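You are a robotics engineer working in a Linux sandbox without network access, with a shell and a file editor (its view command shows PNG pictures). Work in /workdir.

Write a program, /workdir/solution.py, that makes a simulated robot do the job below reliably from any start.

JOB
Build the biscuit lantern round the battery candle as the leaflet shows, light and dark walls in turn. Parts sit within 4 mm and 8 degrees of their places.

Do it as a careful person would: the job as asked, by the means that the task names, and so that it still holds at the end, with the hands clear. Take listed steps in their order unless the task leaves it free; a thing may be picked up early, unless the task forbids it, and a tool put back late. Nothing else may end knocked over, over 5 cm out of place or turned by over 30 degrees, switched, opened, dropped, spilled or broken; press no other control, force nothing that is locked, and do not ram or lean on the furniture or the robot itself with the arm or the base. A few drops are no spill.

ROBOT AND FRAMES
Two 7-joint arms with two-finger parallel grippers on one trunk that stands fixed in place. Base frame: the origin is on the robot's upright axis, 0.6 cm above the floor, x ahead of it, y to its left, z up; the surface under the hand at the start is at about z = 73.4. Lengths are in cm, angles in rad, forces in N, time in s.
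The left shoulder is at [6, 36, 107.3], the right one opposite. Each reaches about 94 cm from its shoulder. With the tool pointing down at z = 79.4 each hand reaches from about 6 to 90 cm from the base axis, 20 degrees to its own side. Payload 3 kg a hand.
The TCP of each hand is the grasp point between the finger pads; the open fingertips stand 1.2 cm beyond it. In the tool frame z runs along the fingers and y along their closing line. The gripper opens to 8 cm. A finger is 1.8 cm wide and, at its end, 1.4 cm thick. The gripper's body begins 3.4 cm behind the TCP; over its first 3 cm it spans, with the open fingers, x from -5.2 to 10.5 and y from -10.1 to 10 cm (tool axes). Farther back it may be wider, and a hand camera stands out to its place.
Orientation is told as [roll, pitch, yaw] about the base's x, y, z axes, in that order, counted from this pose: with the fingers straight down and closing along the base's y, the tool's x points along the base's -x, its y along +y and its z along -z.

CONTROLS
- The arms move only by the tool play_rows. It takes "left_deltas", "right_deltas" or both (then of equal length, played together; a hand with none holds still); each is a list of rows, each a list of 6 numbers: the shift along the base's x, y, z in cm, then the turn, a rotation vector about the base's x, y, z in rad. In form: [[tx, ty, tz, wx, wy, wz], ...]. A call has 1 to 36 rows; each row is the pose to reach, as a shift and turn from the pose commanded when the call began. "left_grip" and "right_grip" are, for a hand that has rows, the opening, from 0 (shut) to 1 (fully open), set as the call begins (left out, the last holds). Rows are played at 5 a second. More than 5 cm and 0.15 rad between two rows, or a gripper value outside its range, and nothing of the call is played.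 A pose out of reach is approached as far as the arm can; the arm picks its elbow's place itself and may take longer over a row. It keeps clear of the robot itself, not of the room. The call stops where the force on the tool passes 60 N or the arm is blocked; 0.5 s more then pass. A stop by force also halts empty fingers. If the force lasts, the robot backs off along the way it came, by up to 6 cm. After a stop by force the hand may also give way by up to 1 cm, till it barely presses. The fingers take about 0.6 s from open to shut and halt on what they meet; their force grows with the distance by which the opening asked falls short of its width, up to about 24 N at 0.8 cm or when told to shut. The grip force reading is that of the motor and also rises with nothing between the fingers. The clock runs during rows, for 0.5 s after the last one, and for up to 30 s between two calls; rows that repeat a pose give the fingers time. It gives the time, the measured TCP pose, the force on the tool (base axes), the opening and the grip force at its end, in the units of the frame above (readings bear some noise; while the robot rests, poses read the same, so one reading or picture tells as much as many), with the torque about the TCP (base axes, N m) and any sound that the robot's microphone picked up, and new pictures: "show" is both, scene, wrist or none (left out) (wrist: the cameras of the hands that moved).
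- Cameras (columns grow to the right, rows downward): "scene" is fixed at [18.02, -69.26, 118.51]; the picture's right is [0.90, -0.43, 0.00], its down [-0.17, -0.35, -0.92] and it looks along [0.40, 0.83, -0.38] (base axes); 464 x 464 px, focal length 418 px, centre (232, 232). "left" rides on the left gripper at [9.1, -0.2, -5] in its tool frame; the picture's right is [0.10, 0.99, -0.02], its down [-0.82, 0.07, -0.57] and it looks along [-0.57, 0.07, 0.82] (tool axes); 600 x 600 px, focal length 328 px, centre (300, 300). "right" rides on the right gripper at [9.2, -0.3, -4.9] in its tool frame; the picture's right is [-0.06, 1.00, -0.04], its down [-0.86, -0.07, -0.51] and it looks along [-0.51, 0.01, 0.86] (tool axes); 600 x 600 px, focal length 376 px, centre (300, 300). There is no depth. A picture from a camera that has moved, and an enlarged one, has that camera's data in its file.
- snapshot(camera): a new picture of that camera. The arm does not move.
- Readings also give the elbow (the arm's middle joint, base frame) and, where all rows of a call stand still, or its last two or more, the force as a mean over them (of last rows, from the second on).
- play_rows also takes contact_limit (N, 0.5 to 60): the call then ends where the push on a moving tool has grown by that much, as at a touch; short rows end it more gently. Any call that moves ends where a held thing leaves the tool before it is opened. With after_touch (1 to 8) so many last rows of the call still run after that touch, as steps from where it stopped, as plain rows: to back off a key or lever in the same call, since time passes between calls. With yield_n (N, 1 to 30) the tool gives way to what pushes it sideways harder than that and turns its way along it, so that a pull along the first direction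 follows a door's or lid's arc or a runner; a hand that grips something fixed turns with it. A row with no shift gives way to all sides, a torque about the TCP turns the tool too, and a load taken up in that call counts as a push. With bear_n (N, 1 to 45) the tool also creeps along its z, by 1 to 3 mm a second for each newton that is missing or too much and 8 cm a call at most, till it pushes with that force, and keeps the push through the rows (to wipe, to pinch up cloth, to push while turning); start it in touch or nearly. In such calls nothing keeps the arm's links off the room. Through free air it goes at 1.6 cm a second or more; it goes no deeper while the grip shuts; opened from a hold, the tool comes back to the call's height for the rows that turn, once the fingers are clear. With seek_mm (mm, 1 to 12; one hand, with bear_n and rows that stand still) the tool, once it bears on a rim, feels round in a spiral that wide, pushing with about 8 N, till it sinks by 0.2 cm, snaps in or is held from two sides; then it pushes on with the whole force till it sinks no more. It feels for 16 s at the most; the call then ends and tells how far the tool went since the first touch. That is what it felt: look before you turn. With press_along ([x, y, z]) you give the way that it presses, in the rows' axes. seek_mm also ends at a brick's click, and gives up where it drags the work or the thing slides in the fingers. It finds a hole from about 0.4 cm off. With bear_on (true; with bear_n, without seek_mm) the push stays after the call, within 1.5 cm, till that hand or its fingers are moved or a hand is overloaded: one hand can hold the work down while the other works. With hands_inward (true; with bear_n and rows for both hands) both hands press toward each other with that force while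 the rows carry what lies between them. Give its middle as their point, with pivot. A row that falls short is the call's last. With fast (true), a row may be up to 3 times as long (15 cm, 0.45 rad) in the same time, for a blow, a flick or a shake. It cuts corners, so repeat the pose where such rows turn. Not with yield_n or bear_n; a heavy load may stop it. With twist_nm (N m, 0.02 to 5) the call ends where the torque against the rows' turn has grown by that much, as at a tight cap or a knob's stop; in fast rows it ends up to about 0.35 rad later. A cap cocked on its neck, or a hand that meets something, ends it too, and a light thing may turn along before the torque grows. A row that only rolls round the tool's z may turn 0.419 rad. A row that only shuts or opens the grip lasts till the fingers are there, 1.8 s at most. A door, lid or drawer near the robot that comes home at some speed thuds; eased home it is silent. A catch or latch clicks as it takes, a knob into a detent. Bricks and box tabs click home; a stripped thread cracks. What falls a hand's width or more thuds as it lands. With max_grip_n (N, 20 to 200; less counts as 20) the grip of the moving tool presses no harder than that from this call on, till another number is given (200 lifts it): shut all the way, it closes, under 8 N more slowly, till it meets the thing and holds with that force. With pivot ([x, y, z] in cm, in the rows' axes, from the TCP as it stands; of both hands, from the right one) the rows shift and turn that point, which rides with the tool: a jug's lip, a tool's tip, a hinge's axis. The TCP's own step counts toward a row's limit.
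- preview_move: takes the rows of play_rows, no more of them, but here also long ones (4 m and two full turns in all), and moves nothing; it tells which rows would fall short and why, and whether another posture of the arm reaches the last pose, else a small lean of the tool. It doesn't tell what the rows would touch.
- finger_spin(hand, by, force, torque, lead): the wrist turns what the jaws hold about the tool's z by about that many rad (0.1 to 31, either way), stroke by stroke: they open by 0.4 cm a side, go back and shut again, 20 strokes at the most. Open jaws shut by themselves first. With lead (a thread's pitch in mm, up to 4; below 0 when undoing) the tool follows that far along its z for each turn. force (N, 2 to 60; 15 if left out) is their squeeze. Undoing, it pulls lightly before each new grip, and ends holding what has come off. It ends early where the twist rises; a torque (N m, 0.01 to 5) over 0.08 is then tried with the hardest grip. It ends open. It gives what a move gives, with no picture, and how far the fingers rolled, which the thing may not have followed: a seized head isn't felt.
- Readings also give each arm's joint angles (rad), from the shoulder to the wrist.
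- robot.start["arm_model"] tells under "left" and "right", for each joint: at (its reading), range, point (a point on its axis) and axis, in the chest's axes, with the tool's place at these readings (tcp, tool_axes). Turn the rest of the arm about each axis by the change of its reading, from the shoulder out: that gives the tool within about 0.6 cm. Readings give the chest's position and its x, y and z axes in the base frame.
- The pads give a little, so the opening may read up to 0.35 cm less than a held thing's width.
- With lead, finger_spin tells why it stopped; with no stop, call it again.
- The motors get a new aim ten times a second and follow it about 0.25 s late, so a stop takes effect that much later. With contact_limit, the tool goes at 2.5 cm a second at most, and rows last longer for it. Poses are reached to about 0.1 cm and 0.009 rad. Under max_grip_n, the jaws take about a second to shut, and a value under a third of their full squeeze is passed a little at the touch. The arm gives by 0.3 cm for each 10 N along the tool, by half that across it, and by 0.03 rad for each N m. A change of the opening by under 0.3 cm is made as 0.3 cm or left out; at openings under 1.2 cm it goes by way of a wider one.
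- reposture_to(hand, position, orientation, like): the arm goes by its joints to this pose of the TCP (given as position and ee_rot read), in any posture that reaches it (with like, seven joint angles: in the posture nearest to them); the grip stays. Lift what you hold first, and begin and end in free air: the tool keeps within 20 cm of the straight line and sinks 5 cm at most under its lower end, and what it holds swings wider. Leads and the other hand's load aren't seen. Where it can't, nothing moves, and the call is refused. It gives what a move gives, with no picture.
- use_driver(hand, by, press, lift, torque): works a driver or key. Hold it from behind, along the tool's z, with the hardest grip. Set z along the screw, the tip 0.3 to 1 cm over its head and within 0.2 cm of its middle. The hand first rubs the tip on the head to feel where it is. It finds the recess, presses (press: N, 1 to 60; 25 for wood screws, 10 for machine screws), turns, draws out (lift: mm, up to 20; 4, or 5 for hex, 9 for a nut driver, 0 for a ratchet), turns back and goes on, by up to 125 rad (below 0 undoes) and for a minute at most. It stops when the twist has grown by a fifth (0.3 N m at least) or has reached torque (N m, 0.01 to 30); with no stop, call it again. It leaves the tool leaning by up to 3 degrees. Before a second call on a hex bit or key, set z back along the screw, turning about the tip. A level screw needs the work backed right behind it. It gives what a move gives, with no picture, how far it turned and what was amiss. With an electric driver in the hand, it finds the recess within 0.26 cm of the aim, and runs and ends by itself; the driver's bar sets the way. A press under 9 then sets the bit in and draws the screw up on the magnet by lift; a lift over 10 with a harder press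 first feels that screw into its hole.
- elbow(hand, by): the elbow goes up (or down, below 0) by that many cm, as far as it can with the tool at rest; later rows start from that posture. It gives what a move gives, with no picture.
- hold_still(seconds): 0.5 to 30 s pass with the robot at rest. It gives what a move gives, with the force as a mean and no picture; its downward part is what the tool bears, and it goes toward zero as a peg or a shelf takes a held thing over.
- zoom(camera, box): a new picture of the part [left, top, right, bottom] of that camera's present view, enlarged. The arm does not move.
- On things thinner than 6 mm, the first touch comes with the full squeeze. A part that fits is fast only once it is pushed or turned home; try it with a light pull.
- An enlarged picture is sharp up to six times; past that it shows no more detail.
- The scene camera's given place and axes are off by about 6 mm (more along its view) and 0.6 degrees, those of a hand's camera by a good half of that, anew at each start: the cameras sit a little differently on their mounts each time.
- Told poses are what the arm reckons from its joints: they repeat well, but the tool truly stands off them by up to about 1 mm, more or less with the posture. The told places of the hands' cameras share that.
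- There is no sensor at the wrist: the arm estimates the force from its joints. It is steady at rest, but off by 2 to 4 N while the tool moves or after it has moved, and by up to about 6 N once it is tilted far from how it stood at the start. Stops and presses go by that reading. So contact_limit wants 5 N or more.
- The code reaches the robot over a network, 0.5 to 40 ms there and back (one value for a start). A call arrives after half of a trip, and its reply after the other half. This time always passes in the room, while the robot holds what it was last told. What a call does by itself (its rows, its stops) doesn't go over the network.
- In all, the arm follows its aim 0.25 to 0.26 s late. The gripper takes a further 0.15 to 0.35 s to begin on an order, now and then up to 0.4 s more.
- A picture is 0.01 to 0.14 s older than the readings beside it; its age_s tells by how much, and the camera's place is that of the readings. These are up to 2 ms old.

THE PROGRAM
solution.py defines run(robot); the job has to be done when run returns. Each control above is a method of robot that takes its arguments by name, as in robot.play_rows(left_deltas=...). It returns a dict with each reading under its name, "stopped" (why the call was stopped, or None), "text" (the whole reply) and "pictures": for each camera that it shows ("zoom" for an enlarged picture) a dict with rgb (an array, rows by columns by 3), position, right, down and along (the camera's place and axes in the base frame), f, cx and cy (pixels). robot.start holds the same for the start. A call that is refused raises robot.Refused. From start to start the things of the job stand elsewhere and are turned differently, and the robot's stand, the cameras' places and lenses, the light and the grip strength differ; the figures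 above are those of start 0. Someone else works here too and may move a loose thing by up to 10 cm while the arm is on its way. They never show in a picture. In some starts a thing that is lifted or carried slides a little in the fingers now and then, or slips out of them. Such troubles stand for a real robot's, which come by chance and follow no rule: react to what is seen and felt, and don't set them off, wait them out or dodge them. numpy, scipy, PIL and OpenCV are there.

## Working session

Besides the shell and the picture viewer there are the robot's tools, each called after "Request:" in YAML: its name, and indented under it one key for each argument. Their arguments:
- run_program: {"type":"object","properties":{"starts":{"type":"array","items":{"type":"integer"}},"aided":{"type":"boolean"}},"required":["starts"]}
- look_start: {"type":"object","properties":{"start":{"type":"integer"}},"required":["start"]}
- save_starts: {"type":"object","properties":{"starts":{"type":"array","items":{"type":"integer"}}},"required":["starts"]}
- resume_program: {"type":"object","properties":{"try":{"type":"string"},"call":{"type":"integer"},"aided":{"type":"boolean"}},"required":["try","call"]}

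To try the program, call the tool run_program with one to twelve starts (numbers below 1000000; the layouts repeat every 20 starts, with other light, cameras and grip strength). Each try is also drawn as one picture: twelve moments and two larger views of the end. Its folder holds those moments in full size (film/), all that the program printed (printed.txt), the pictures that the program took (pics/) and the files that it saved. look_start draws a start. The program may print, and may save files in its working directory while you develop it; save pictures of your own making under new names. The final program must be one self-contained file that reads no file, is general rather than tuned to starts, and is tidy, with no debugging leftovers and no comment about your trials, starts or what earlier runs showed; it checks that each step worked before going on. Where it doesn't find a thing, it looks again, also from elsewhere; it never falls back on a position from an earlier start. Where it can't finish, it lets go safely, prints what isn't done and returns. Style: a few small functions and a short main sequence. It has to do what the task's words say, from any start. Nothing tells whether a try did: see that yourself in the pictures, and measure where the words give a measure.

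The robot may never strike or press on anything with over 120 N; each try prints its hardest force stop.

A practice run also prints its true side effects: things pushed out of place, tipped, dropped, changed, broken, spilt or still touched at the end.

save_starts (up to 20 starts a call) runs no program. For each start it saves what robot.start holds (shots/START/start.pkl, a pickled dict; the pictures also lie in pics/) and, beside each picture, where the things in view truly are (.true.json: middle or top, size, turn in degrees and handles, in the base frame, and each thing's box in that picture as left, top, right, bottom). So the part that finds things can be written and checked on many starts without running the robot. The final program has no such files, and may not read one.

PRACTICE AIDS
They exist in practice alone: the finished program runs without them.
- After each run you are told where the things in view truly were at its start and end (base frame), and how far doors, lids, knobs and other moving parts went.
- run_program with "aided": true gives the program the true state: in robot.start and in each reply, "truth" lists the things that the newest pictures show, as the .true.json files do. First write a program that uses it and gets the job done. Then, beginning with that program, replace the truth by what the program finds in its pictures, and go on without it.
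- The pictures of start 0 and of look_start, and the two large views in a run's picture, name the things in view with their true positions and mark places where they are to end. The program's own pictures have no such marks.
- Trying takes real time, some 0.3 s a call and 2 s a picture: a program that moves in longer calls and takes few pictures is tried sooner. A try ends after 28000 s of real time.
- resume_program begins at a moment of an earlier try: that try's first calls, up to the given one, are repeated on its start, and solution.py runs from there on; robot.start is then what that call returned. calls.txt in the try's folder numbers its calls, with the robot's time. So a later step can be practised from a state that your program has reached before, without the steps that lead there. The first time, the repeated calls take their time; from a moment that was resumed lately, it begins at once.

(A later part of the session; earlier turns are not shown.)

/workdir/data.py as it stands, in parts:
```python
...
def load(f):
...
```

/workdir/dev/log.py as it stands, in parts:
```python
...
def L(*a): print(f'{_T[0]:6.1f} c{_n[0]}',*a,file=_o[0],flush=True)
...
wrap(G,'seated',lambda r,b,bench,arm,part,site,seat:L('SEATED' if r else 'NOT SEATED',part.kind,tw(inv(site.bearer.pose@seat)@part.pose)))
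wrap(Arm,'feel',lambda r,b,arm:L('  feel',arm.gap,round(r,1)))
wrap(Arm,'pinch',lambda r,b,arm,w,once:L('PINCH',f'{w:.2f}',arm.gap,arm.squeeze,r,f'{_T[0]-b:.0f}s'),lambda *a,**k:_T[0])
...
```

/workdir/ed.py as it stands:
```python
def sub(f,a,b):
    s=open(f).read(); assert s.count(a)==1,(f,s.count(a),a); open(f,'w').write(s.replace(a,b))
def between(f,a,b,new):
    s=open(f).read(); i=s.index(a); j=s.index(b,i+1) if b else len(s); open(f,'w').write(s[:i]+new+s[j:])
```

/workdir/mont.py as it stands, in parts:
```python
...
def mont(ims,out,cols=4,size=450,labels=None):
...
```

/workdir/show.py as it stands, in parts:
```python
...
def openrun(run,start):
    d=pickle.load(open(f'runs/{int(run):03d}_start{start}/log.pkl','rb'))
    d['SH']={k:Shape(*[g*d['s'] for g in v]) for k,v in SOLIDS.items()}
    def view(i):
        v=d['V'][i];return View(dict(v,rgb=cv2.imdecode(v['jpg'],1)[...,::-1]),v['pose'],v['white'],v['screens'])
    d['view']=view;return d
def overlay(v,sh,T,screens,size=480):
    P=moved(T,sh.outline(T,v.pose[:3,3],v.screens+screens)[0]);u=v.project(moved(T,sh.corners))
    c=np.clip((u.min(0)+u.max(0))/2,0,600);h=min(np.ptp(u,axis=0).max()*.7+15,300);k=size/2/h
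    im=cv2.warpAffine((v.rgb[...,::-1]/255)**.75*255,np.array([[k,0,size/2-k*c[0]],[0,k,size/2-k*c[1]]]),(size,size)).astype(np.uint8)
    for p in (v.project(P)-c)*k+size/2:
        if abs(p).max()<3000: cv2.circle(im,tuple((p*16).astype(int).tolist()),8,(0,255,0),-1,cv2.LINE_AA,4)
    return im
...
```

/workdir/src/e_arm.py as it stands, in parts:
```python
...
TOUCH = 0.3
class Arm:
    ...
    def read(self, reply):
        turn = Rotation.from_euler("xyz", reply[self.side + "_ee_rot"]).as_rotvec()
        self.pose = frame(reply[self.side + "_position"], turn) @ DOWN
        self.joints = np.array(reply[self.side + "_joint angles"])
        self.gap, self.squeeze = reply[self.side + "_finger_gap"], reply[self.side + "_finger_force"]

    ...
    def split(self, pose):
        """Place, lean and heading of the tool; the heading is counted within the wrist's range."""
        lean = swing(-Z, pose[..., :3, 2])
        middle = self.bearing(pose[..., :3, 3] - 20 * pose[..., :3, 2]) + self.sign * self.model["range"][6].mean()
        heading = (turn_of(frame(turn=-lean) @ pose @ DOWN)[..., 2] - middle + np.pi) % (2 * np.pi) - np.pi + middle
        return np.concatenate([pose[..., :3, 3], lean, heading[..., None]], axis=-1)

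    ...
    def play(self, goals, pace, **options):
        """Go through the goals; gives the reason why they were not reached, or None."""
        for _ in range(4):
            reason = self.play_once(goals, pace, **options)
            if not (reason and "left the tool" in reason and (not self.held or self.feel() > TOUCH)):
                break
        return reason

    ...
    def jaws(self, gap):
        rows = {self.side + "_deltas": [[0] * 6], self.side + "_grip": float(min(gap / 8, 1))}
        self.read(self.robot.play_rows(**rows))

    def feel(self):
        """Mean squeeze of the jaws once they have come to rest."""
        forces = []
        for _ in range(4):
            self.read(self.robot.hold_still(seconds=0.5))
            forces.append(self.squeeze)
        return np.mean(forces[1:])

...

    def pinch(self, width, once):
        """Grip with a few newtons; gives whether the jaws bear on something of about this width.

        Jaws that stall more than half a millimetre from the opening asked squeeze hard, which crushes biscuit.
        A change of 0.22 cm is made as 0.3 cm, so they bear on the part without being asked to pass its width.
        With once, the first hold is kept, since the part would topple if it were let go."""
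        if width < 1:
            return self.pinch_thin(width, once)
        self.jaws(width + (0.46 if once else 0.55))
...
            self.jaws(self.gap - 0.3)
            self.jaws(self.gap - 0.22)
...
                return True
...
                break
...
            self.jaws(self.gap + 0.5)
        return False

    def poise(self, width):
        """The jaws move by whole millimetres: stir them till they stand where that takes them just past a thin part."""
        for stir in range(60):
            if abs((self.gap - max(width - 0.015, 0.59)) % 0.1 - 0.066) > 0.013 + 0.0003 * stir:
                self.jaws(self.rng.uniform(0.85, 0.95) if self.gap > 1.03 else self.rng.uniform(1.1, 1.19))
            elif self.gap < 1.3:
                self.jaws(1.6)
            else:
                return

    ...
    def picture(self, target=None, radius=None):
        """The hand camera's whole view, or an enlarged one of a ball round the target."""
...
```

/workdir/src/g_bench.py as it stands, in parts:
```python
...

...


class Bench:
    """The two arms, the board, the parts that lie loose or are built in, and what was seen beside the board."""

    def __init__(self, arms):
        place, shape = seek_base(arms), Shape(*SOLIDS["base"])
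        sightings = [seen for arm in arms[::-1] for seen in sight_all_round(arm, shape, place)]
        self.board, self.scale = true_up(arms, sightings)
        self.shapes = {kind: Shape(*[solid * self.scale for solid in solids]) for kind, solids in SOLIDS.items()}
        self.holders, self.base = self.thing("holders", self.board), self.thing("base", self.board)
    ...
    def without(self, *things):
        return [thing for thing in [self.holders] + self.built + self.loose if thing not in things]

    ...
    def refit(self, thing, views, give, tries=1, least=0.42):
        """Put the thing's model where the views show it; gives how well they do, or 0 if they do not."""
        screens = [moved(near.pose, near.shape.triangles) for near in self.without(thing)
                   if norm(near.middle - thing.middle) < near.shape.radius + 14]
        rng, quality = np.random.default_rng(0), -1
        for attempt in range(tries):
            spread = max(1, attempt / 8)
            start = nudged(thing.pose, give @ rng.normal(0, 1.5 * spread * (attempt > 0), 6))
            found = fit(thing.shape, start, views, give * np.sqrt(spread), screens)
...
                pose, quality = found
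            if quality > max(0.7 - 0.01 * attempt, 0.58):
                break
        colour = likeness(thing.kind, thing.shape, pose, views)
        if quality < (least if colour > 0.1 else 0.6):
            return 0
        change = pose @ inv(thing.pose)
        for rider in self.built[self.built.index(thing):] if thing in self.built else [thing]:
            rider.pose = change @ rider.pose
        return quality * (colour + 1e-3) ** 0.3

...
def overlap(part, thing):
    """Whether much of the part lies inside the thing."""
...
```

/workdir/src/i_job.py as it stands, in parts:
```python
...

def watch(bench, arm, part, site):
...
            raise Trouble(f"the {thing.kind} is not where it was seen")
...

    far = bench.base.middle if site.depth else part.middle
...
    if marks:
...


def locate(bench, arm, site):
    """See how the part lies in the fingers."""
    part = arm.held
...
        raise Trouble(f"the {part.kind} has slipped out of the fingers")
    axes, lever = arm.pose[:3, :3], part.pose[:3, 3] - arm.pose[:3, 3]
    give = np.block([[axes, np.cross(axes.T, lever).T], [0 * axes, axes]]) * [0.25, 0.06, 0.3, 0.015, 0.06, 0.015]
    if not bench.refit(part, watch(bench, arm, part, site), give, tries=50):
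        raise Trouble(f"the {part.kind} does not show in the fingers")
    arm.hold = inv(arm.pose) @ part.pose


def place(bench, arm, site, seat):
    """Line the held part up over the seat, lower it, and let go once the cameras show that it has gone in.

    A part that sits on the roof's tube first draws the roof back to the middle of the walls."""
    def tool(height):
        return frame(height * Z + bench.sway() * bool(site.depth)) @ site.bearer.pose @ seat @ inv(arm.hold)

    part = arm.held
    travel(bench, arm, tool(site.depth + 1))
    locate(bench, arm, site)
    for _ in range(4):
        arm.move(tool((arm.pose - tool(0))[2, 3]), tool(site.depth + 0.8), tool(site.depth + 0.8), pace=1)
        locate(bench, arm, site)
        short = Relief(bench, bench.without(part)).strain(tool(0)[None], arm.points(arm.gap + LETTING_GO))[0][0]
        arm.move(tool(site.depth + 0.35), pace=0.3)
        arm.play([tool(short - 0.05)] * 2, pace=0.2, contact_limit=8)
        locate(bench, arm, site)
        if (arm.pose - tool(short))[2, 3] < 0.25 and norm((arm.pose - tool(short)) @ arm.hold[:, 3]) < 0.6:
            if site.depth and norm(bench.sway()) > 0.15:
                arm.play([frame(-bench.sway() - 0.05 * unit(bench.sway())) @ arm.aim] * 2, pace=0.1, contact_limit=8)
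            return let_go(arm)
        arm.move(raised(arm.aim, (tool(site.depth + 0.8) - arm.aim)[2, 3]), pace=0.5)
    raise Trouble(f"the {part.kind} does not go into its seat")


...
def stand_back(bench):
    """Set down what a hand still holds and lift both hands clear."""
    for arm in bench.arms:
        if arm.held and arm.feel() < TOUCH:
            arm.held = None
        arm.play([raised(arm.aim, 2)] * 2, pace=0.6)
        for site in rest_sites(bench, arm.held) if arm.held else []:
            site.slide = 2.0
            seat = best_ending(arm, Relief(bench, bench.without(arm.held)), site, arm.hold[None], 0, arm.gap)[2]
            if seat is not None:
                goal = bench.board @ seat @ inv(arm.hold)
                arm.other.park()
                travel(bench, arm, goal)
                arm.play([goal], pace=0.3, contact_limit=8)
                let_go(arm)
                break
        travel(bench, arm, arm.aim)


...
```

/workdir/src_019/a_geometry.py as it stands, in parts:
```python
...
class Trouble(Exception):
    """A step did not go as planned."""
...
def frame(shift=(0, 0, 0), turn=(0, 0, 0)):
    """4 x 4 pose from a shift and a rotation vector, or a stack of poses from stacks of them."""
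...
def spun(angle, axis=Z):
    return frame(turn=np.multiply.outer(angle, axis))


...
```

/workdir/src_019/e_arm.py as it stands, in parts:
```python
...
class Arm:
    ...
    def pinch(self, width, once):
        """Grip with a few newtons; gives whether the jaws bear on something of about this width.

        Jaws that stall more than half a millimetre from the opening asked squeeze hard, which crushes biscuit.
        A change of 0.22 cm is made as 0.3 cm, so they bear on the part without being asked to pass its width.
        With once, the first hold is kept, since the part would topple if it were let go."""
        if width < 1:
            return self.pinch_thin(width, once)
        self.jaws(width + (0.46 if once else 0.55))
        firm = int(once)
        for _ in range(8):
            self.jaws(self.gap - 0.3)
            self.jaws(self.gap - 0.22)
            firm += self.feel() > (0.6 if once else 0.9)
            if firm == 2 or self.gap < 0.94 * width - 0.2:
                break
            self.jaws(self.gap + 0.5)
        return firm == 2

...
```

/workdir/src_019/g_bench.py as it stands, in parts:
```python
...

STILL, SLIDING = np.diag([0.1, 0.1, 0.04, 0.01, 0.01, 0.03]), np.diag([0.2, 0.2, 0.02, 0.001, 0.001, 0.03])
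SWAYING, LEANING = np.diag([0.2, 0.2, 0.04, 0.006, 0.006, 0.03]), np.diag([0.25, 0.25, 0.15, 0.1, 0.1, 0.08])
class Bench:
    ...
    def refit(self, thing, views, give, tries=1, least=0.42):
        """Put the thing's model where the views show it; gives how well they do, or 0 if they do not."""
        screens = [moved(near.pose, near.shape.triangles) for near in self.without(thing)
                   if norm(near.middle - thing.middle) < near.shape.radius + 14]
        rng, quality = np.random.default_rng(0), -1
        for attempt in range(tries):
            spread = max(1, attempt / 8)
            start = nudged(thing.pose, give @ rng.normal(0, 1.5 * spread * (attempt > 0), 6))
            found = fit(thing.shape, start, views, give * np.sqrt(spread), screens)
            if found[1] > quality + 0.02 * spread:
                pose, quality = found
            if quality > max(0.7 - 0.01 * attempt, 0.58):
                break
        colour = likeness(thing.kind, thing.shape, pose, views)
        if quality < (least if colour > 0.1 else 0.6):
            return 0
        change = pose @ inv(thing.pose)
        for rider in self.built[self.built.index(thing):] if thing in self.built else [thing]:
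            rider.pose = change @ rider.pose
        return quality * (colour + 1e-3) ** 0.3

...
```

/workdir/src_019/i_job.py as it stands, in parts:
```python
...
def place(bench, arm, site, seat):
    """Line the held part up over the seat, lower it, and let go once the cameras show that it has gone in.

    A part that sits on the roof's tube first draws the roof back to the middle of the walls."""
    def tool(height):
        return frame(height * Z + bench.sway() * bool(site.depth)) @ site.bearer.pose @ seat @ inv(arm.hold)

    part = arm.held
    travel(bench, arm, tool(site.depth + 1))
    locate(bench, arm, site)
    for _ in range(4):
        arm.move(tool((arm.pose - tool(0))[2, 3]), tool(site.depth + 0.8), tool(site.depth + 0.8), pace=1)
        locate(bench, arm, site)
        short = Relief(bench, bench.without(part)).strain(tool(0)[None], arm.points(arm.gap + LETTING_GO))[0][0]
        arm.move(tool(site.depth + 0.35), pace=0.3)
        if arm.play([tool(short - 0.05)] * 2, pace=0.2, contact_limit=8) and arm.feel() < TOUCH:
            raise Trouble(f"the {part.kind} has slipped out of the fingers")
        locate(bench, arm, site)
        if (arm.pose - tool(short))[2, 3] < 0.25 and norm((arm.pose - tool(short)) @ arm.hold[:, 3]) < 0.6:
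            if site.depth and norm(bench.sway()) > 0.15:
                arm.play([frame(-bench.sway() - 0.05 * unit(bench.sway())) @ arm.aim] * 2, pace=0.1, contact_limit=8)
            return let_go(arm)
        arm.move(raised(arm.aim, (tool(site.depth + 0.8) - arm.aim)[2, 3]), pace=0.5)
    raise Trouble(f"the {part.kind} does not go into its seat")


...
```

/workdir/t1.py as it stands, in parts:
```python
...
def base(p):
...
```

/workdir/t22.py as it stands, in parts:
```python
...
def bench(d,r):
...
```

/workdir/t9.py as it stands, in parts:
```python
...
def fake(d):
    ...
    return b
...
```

```bash
cd /workdir; export OMP_NUM_THREADS=1; python3 - <<'E'
from ed import *
f='src/e_arm.py'
between(f,"        firm = int(once)\n","    def poise(",'''        touched = np.inf
        for attempt in range(10):
            self.jaws(self.gap - 0.3)
            self.jaws(self.gap - 0.22)
            force = self.feel()
            if force > 0.6 and once or force > 1.7 - 0.08 * attempt and touched - self.gap < 0.06:
                return True
            if self.gap < 0.94 * width - 0.2:
                break
            touched = self.gap if force > 0.6 else np.inf
            self.jaws(self.gap + 0.5)
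        return False

''')
sub(f,'''    def pinch(self, width, once):''','''    def grips(self):
        return self.squeeze > 3 * TOUCH or self.feel() > TOUCH

    def pinch(self, width, once):''')
f='src/g_bench.py'
sub(f,"            if found[1] > quality + 0.02 * spread:\n","            if found[1] > max(quality + 0.02 * spread, 0.58 * (spread > 1.5) - 0.01):\n")
between(f,"STILL, SLIDING = ","class Bench",'''STILL, LEANING = np.diag([0.1, 0.1, 0.04, 0.01, 0.01, 0.03]), np.diag([0.25, 0.25, 0.15, 0.1, 0.1, 0.08])
SLIDING = np.diag([0.2, 0.2, 0.02, 0.001, 0.001, 0.03])
LANDMARKS = {"base": SLIDING, "roof": np.diag([0.2, 0.2, 0.03, 0.004, 0.004, 0.03])}


''')
f='src/i_job.py'
between(f,"def watch(","def locate(",'''def watch(bench, arm, part, site):
    """Views of the part from both hands. Over the lantern they are made to agree on it, and it is fitted to them."""
    def track(thing, views):
        if not bench.refit(thing, views, LANDMARKS[thing.kind], tries=24, least=0.33):
            raise Trouble(f"the {thing.kind} is not where it was seen")
        return thing.pose[:3, 3]

    far = bench.base.middle if site.depth else part.middle
    own, other = arm.picture(), arm.other.picture((part.middle + far) / 2, norm(part.middle - far) / 2 + 7)
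    marks = [thing for thing in bench.built if site.depth and thing.kind in LANDMARKS]
    if marks:
        error = track(marks[-1], [other]) - track(marks[-1], [own])
        other.pose = frame(-error * (norm(error) < 0.5)) @ other.pose
    for thing in marks:
        track(thing, [own, other])
    return [own, other]


''')
sub(f,'''    part = arm.held
    axes, lever''','''    part = arm.held
    if not arm.grips():
        raise Trouble(f"the {part.kind} has slipped out of the fingers")
    axes, lever''')
sub(f,'''        if arm.play([tool(short - 0.05)] * 2, pace=0.2, contact_limit=8) and arm.feel() < TOUCH:
            raise Trouble(f"the {part.kind} has slipped out of the fingers")
''','''        arm.play([tool(short - 0.05)] * 2, pace=0.2, contact_limit=8)
''')
E
cat > t38.py <<'E'
from show import *
import collections
# squeeze readings while carrying thin parts
lo=[]
for f in sorted(glob.glob('runs/01[89]_start*/log.txt')):
    J={j[0]:j for j in pickle.load(open(f[:-3]+'pkl','rb'))['J']};c0=None
    for l in open(f):
        w=l.split()
        if 'feel' in l: last=float(w[4])
        if 'PINCH' in l and 'True' in l: c0=int(w[1][1:]);f0=last;wd=w[3]
        if "'contact_limit': 8" in l and c0:
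            v=[J[c][4][w[3]+'_finger_force'] for c in range(c0+1,int(w[1][1:])+1) if c in J];lo.append((round(float(np.mean(v)),2),f0,wd,v,f[5:17]));c0=None
for x in sorted(lo)[:10]: print(x)
print(len(lo))
E
python3 t38.py; grep -E "survey#|UPSIDE|star wall q" runs/019_start405/log.txt | tail -n +8 | head -14 | sed -E 's/\(.(roof|cresc|small|large|dome|arch)[^)]*\),? ?//g' | cut -c1-200
```

```text
(0.32, 0.6, '0.56', [0.6, 0.1, 0.4, 0.3, 0.2], '019_start410')
(0.44, 0.8, '0.66', [0.6, 0.1, 0.6, 0.4, 0.5], '019_start315')
(0.7, 1.1, '0.56', [0.7, 0.6, 0.5, 0.3, 1.4], '018_start311')
(0.72, 1.1, '0.56', [0.5, 0.5, 1.0, 0.6, 1.0], '019_start410')
(0.72, 1.1, '0.56', [0.6, 0.7, 0.3, 1.0, 1.0], '018_start310')
(0.74, 0.8, '0.56', [0.5, 0.8, 0.9, 0.5, 1.0], '018_start310')
(0.82, 0.7, '0.55', [0.3, 1.1, 0.8, 1.1, 0.8], '019_start314')
(0.82, 0.7, '0.57', [0.6, 0.9, 0.9, 1.2, 0.5], '019_start316')
(0.88, 1.2, '0.57', [0.7, 0.7, 1.0, 1.1, 0.9], '019_start316')
(0.9, 0.8, '0.68', [0.9, 0.8, 0.6, 1.4, 0.8], '019_start412')
220
 364.4 c216 survey#19 [(3,)] MISSING ['arch wall']
 378.4 c222 survey#20 [(3,)] MISSING ['arch wall']
 395.2 c230 survey#21 [(3,)] MISSING ['arch wall']
 408.9 c236    fit#22 star wall q0.84 col0.55 n1 [0.02 -0.03 0.06 | -0.0 -0.2 -0.5] 
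 418.1 c240    fit#23 star wall q0.91 col0.35 n1 [0.02 -0.01 -0.00 | -0.0 0.4 -0.3] 
 418.1 c240    fit#24 star wall q0.88 col0.44 n1 [-0.00 0.00 -0.03 | 0.1 -0.1 0.0] 
 435.4 c254    fit#26 star wall q0.82 col0.25 n1 [-0.17 0.09 0.01 | 0.0 0.1 -0.4] 
 439.9 c257    fit#28 star wall q0.87 col0.22 n1 [-0.00 0.03 -0.01 | 0.3 -0.2 0.1] 
 443.6 c261    fit#30 star wall q0.83 col0.25 n1 [-0.05 0.02 0.03 | 0.5 0.9 0.0] 
 447.2 c265    fit#32 star wall q0.80 col0.29 n1 [0.01 0.11 -0.06 | -0.0 0.2 -0.2] 
 461.7 c272    fit#33 star wall q0.79 col0.53 n1 [0.01 -0.04 0.09 | 0.0 -0.1 -0.5] 
 479.2 c282    fit#34 star wall q0.88 col0.35 n1 [-0.00 0.01 0.00 | -0.1 0.3 -0.2] 
 479.2 c282    fit#35 star wall q0.81 col0.43 n1 [0.00 -0.01 -0.01 | 0.1 -0.1 0.0] 
 507.9 c304    fit#37 star wall q0.85 col0.22 n1 [-0.05 0.03 -0.11 | -0.0 0.2 -0.1] 
```

```bash
cd /workdir; export OMP_NUM_THREADS=1; cat > t39.py <<'E'
from show import *
C=Counter();ch=[]
for f in sorted(glob.glob('runs/019_start*/log.pkl')):
    J=pickle.load(open(f,'rb'))['J']
    for j in J:
        for s in 'left','right':
            if j[2]=='hold_still' and (j[4][s+'_finger_gap']>7 or 1.5<j[4][s+'_finger_gap']<1.7): C[j[4][s+'_finger_force']]+=1
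print(sorted(C.items()))
E
python3 t39.py; grep -h -B11 "PINCH 0.56" runs/019_start410/log.txt | grep -E "feel 0|PINCH" | cut -c13-60 | tr '\n' ' '; grep -E "survey#|UPSIDE|star wall q|TROUBLE" runs/019_start405/log.txt | awk '$1>530' | head -9 | sed -E 's/\(.(roof|cresc|small|large|dome)[^)]*\),? ?//g' | cut -c1-250
```

```text
[(0.0, 812), (0.1, 786), (0.2, 95), (0.3, 3)]
  feel 0.55 0.4   feel 0.55 0.3   feel 0.55 0.4   feel 0.55 1.4 PINCH 0.56 0.55 1.3 True 64s   feel 0.55 0.6   feel 0.55 0.5   feel 0.55 1.1 PINCH 0.56 0.55 1.2 True 41s   feel 0.55 0.3   feel 0.55 1.0 PINCH 0.56 0.55 1.0 True 30s   feel 0.55 1.4 PINCH 0.56 0.55 1.1 True 9s   feel 0.55 1.1 PINCH 0.56 0.55 1.0 True 9s   feel 0.55 0.7   feel 0.55 0.5   feel 0.55 0.6 PINCH 0.56 0.55 1.1 True 45s  535.1 c322    fit#44 star wall q0.87 col0.49 n1 [-0.02 -0.06 0.03 | 0.2 -0.9 0.1] 
 535.1 c322 UPSIDE_DOWN False
 535.1 c322 TROUBLE the star wall cannot be gripped where it is
 565.6 c346 survey#45 [('star ', 54.6, 15.1, 75.3, 89), ('arch ', 63.2, 14.7, 78.7, 0), ('arch ', 63.2, 24.6, 78.7, 0), (8,)] MISSING ['arch wall']
 593.3 c354 survey#46 [(3,)] MISSING ['arch wall']
 608.0 c360 survey#47 [(3,)] MISSING ['arch wall']
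 621.5 c366 survey#48 [(3,)] MISSING ['arch wall']
 636.1 c372 survey#49 [(3,)] MISSING ['arch wall']
 652.7 c380 survey#50 [(3,)] MISSING ['arch wall']
```

```bash
cd /workdir; export OMP_NUM_THREADS=1; python3 - <<'E'
from ed import *
f='src/e_arm.py'
sub(f,"return self.squeeze > 3 * TOUCH or self.feel() > TOUCH","return self.squeeze > 2 * TOUCH or self.feel(10) > TOUCH / 2")
sub(f,"(not self.held or self.feel() > TOUCH)","(not self.held or self.grips())")
sub(f,"    def feel(self):","    def feel(self, readings=4):")
sub(f,"""        for _ in range(4):
            self.read(self.robot.hold_still""","""        for _ in range(readings):
            self.read(self.robot.hold_still""")
sub('src/i_job.py',"if arm.held and arm.feel() < TOUCH:","if arm.held and not arm.grips():")
sub('dev/log.py',"lambda r,b,arm:L('  feel'","lambda r,b,arm,*a:L('  feel'")
E
cat > t40.py <<'E'
from show import *
from t9 import fake
d=openrun(19,405);r=d['R'][45];b=fake(dict(B=d['board'],s=d['s'],SH=d['SH']))
b.built=[b.thing(k,T) for k,T in r['built']];b.base=b.built[0]
V=[d['view'](i) for i in r['views']]
b.loose=[b.thing(k,T) for k,T in r['others'][1+len(b.built):]]
p=b.thing('arch wall',frame([57.7,16.3,d['board'][2,3]])@spun(np.radians(-93)))
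near=sorted(V,key=lambda v:norm(v.pose[:3,3]-p.middle))[:4]
print(b.refit(p,near,1.5*SLIDING),p.middle,[(t.kind,overlap(p,t)) for t in b.without() if overlap(p,t)])
ims=[overlay(v,p.shape,p.pose,[]) for v in near];r=d['R'][44];ims+=[overlay(d['view'](i),p.shape,r['after'],[]) for i in r['views']]
mont(ims,'v/a.jpg',3,400,['']*6)
E
python3 t40.py
```

```text
0.2734252166240277 [57.72 16.37 78.65] []
```

View /workdir/v/a.jpg

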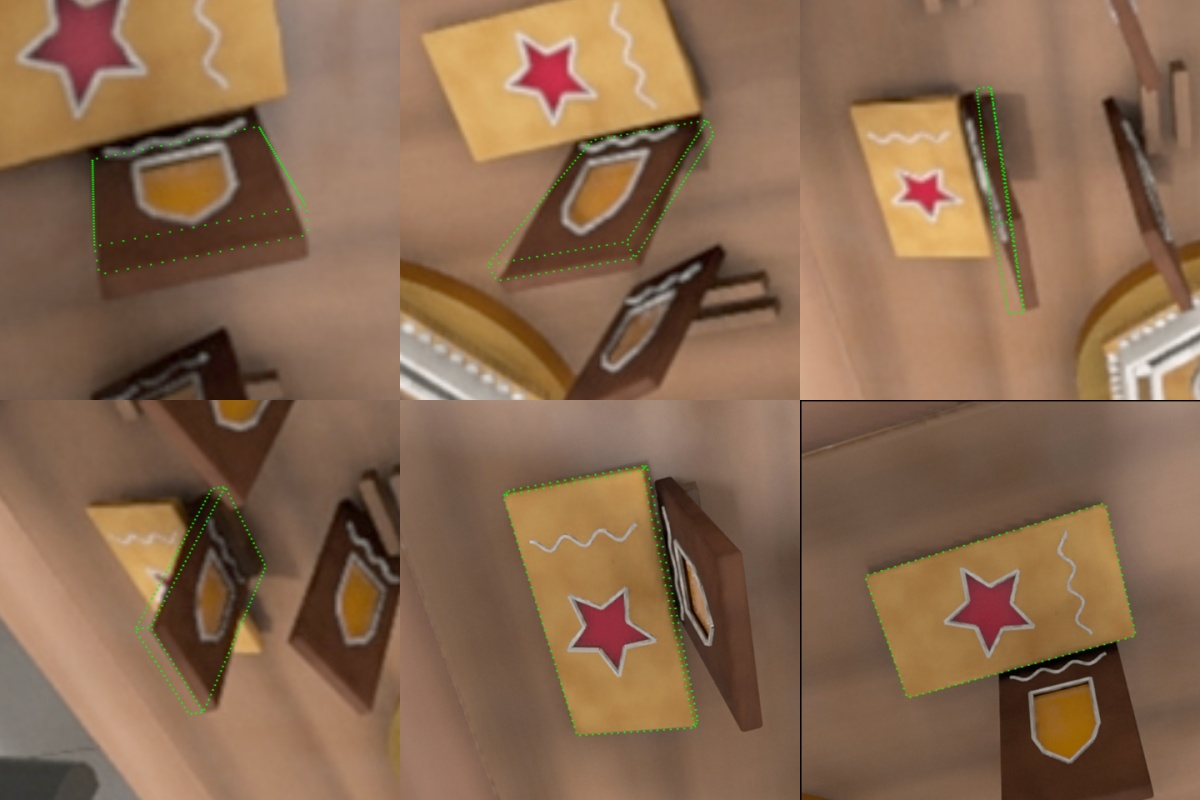

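```bash
cd /workdir && cat build.sh && wc -l src/*.py
```

```text
#!/bin/sh
cat src/*.py "$@" > solution.py && python3 -c "import solution"
  130 src/a_geometry.py
   78 src/b_parts.py
  117 src/c_vision.py
   93 src/d_find.py
  221 src/e_arm.py
   81 src/f_setup.py
  151 src/g_bench.py
  141 src/h_plan.py
  267 src/i_job.py
 1279 total
```

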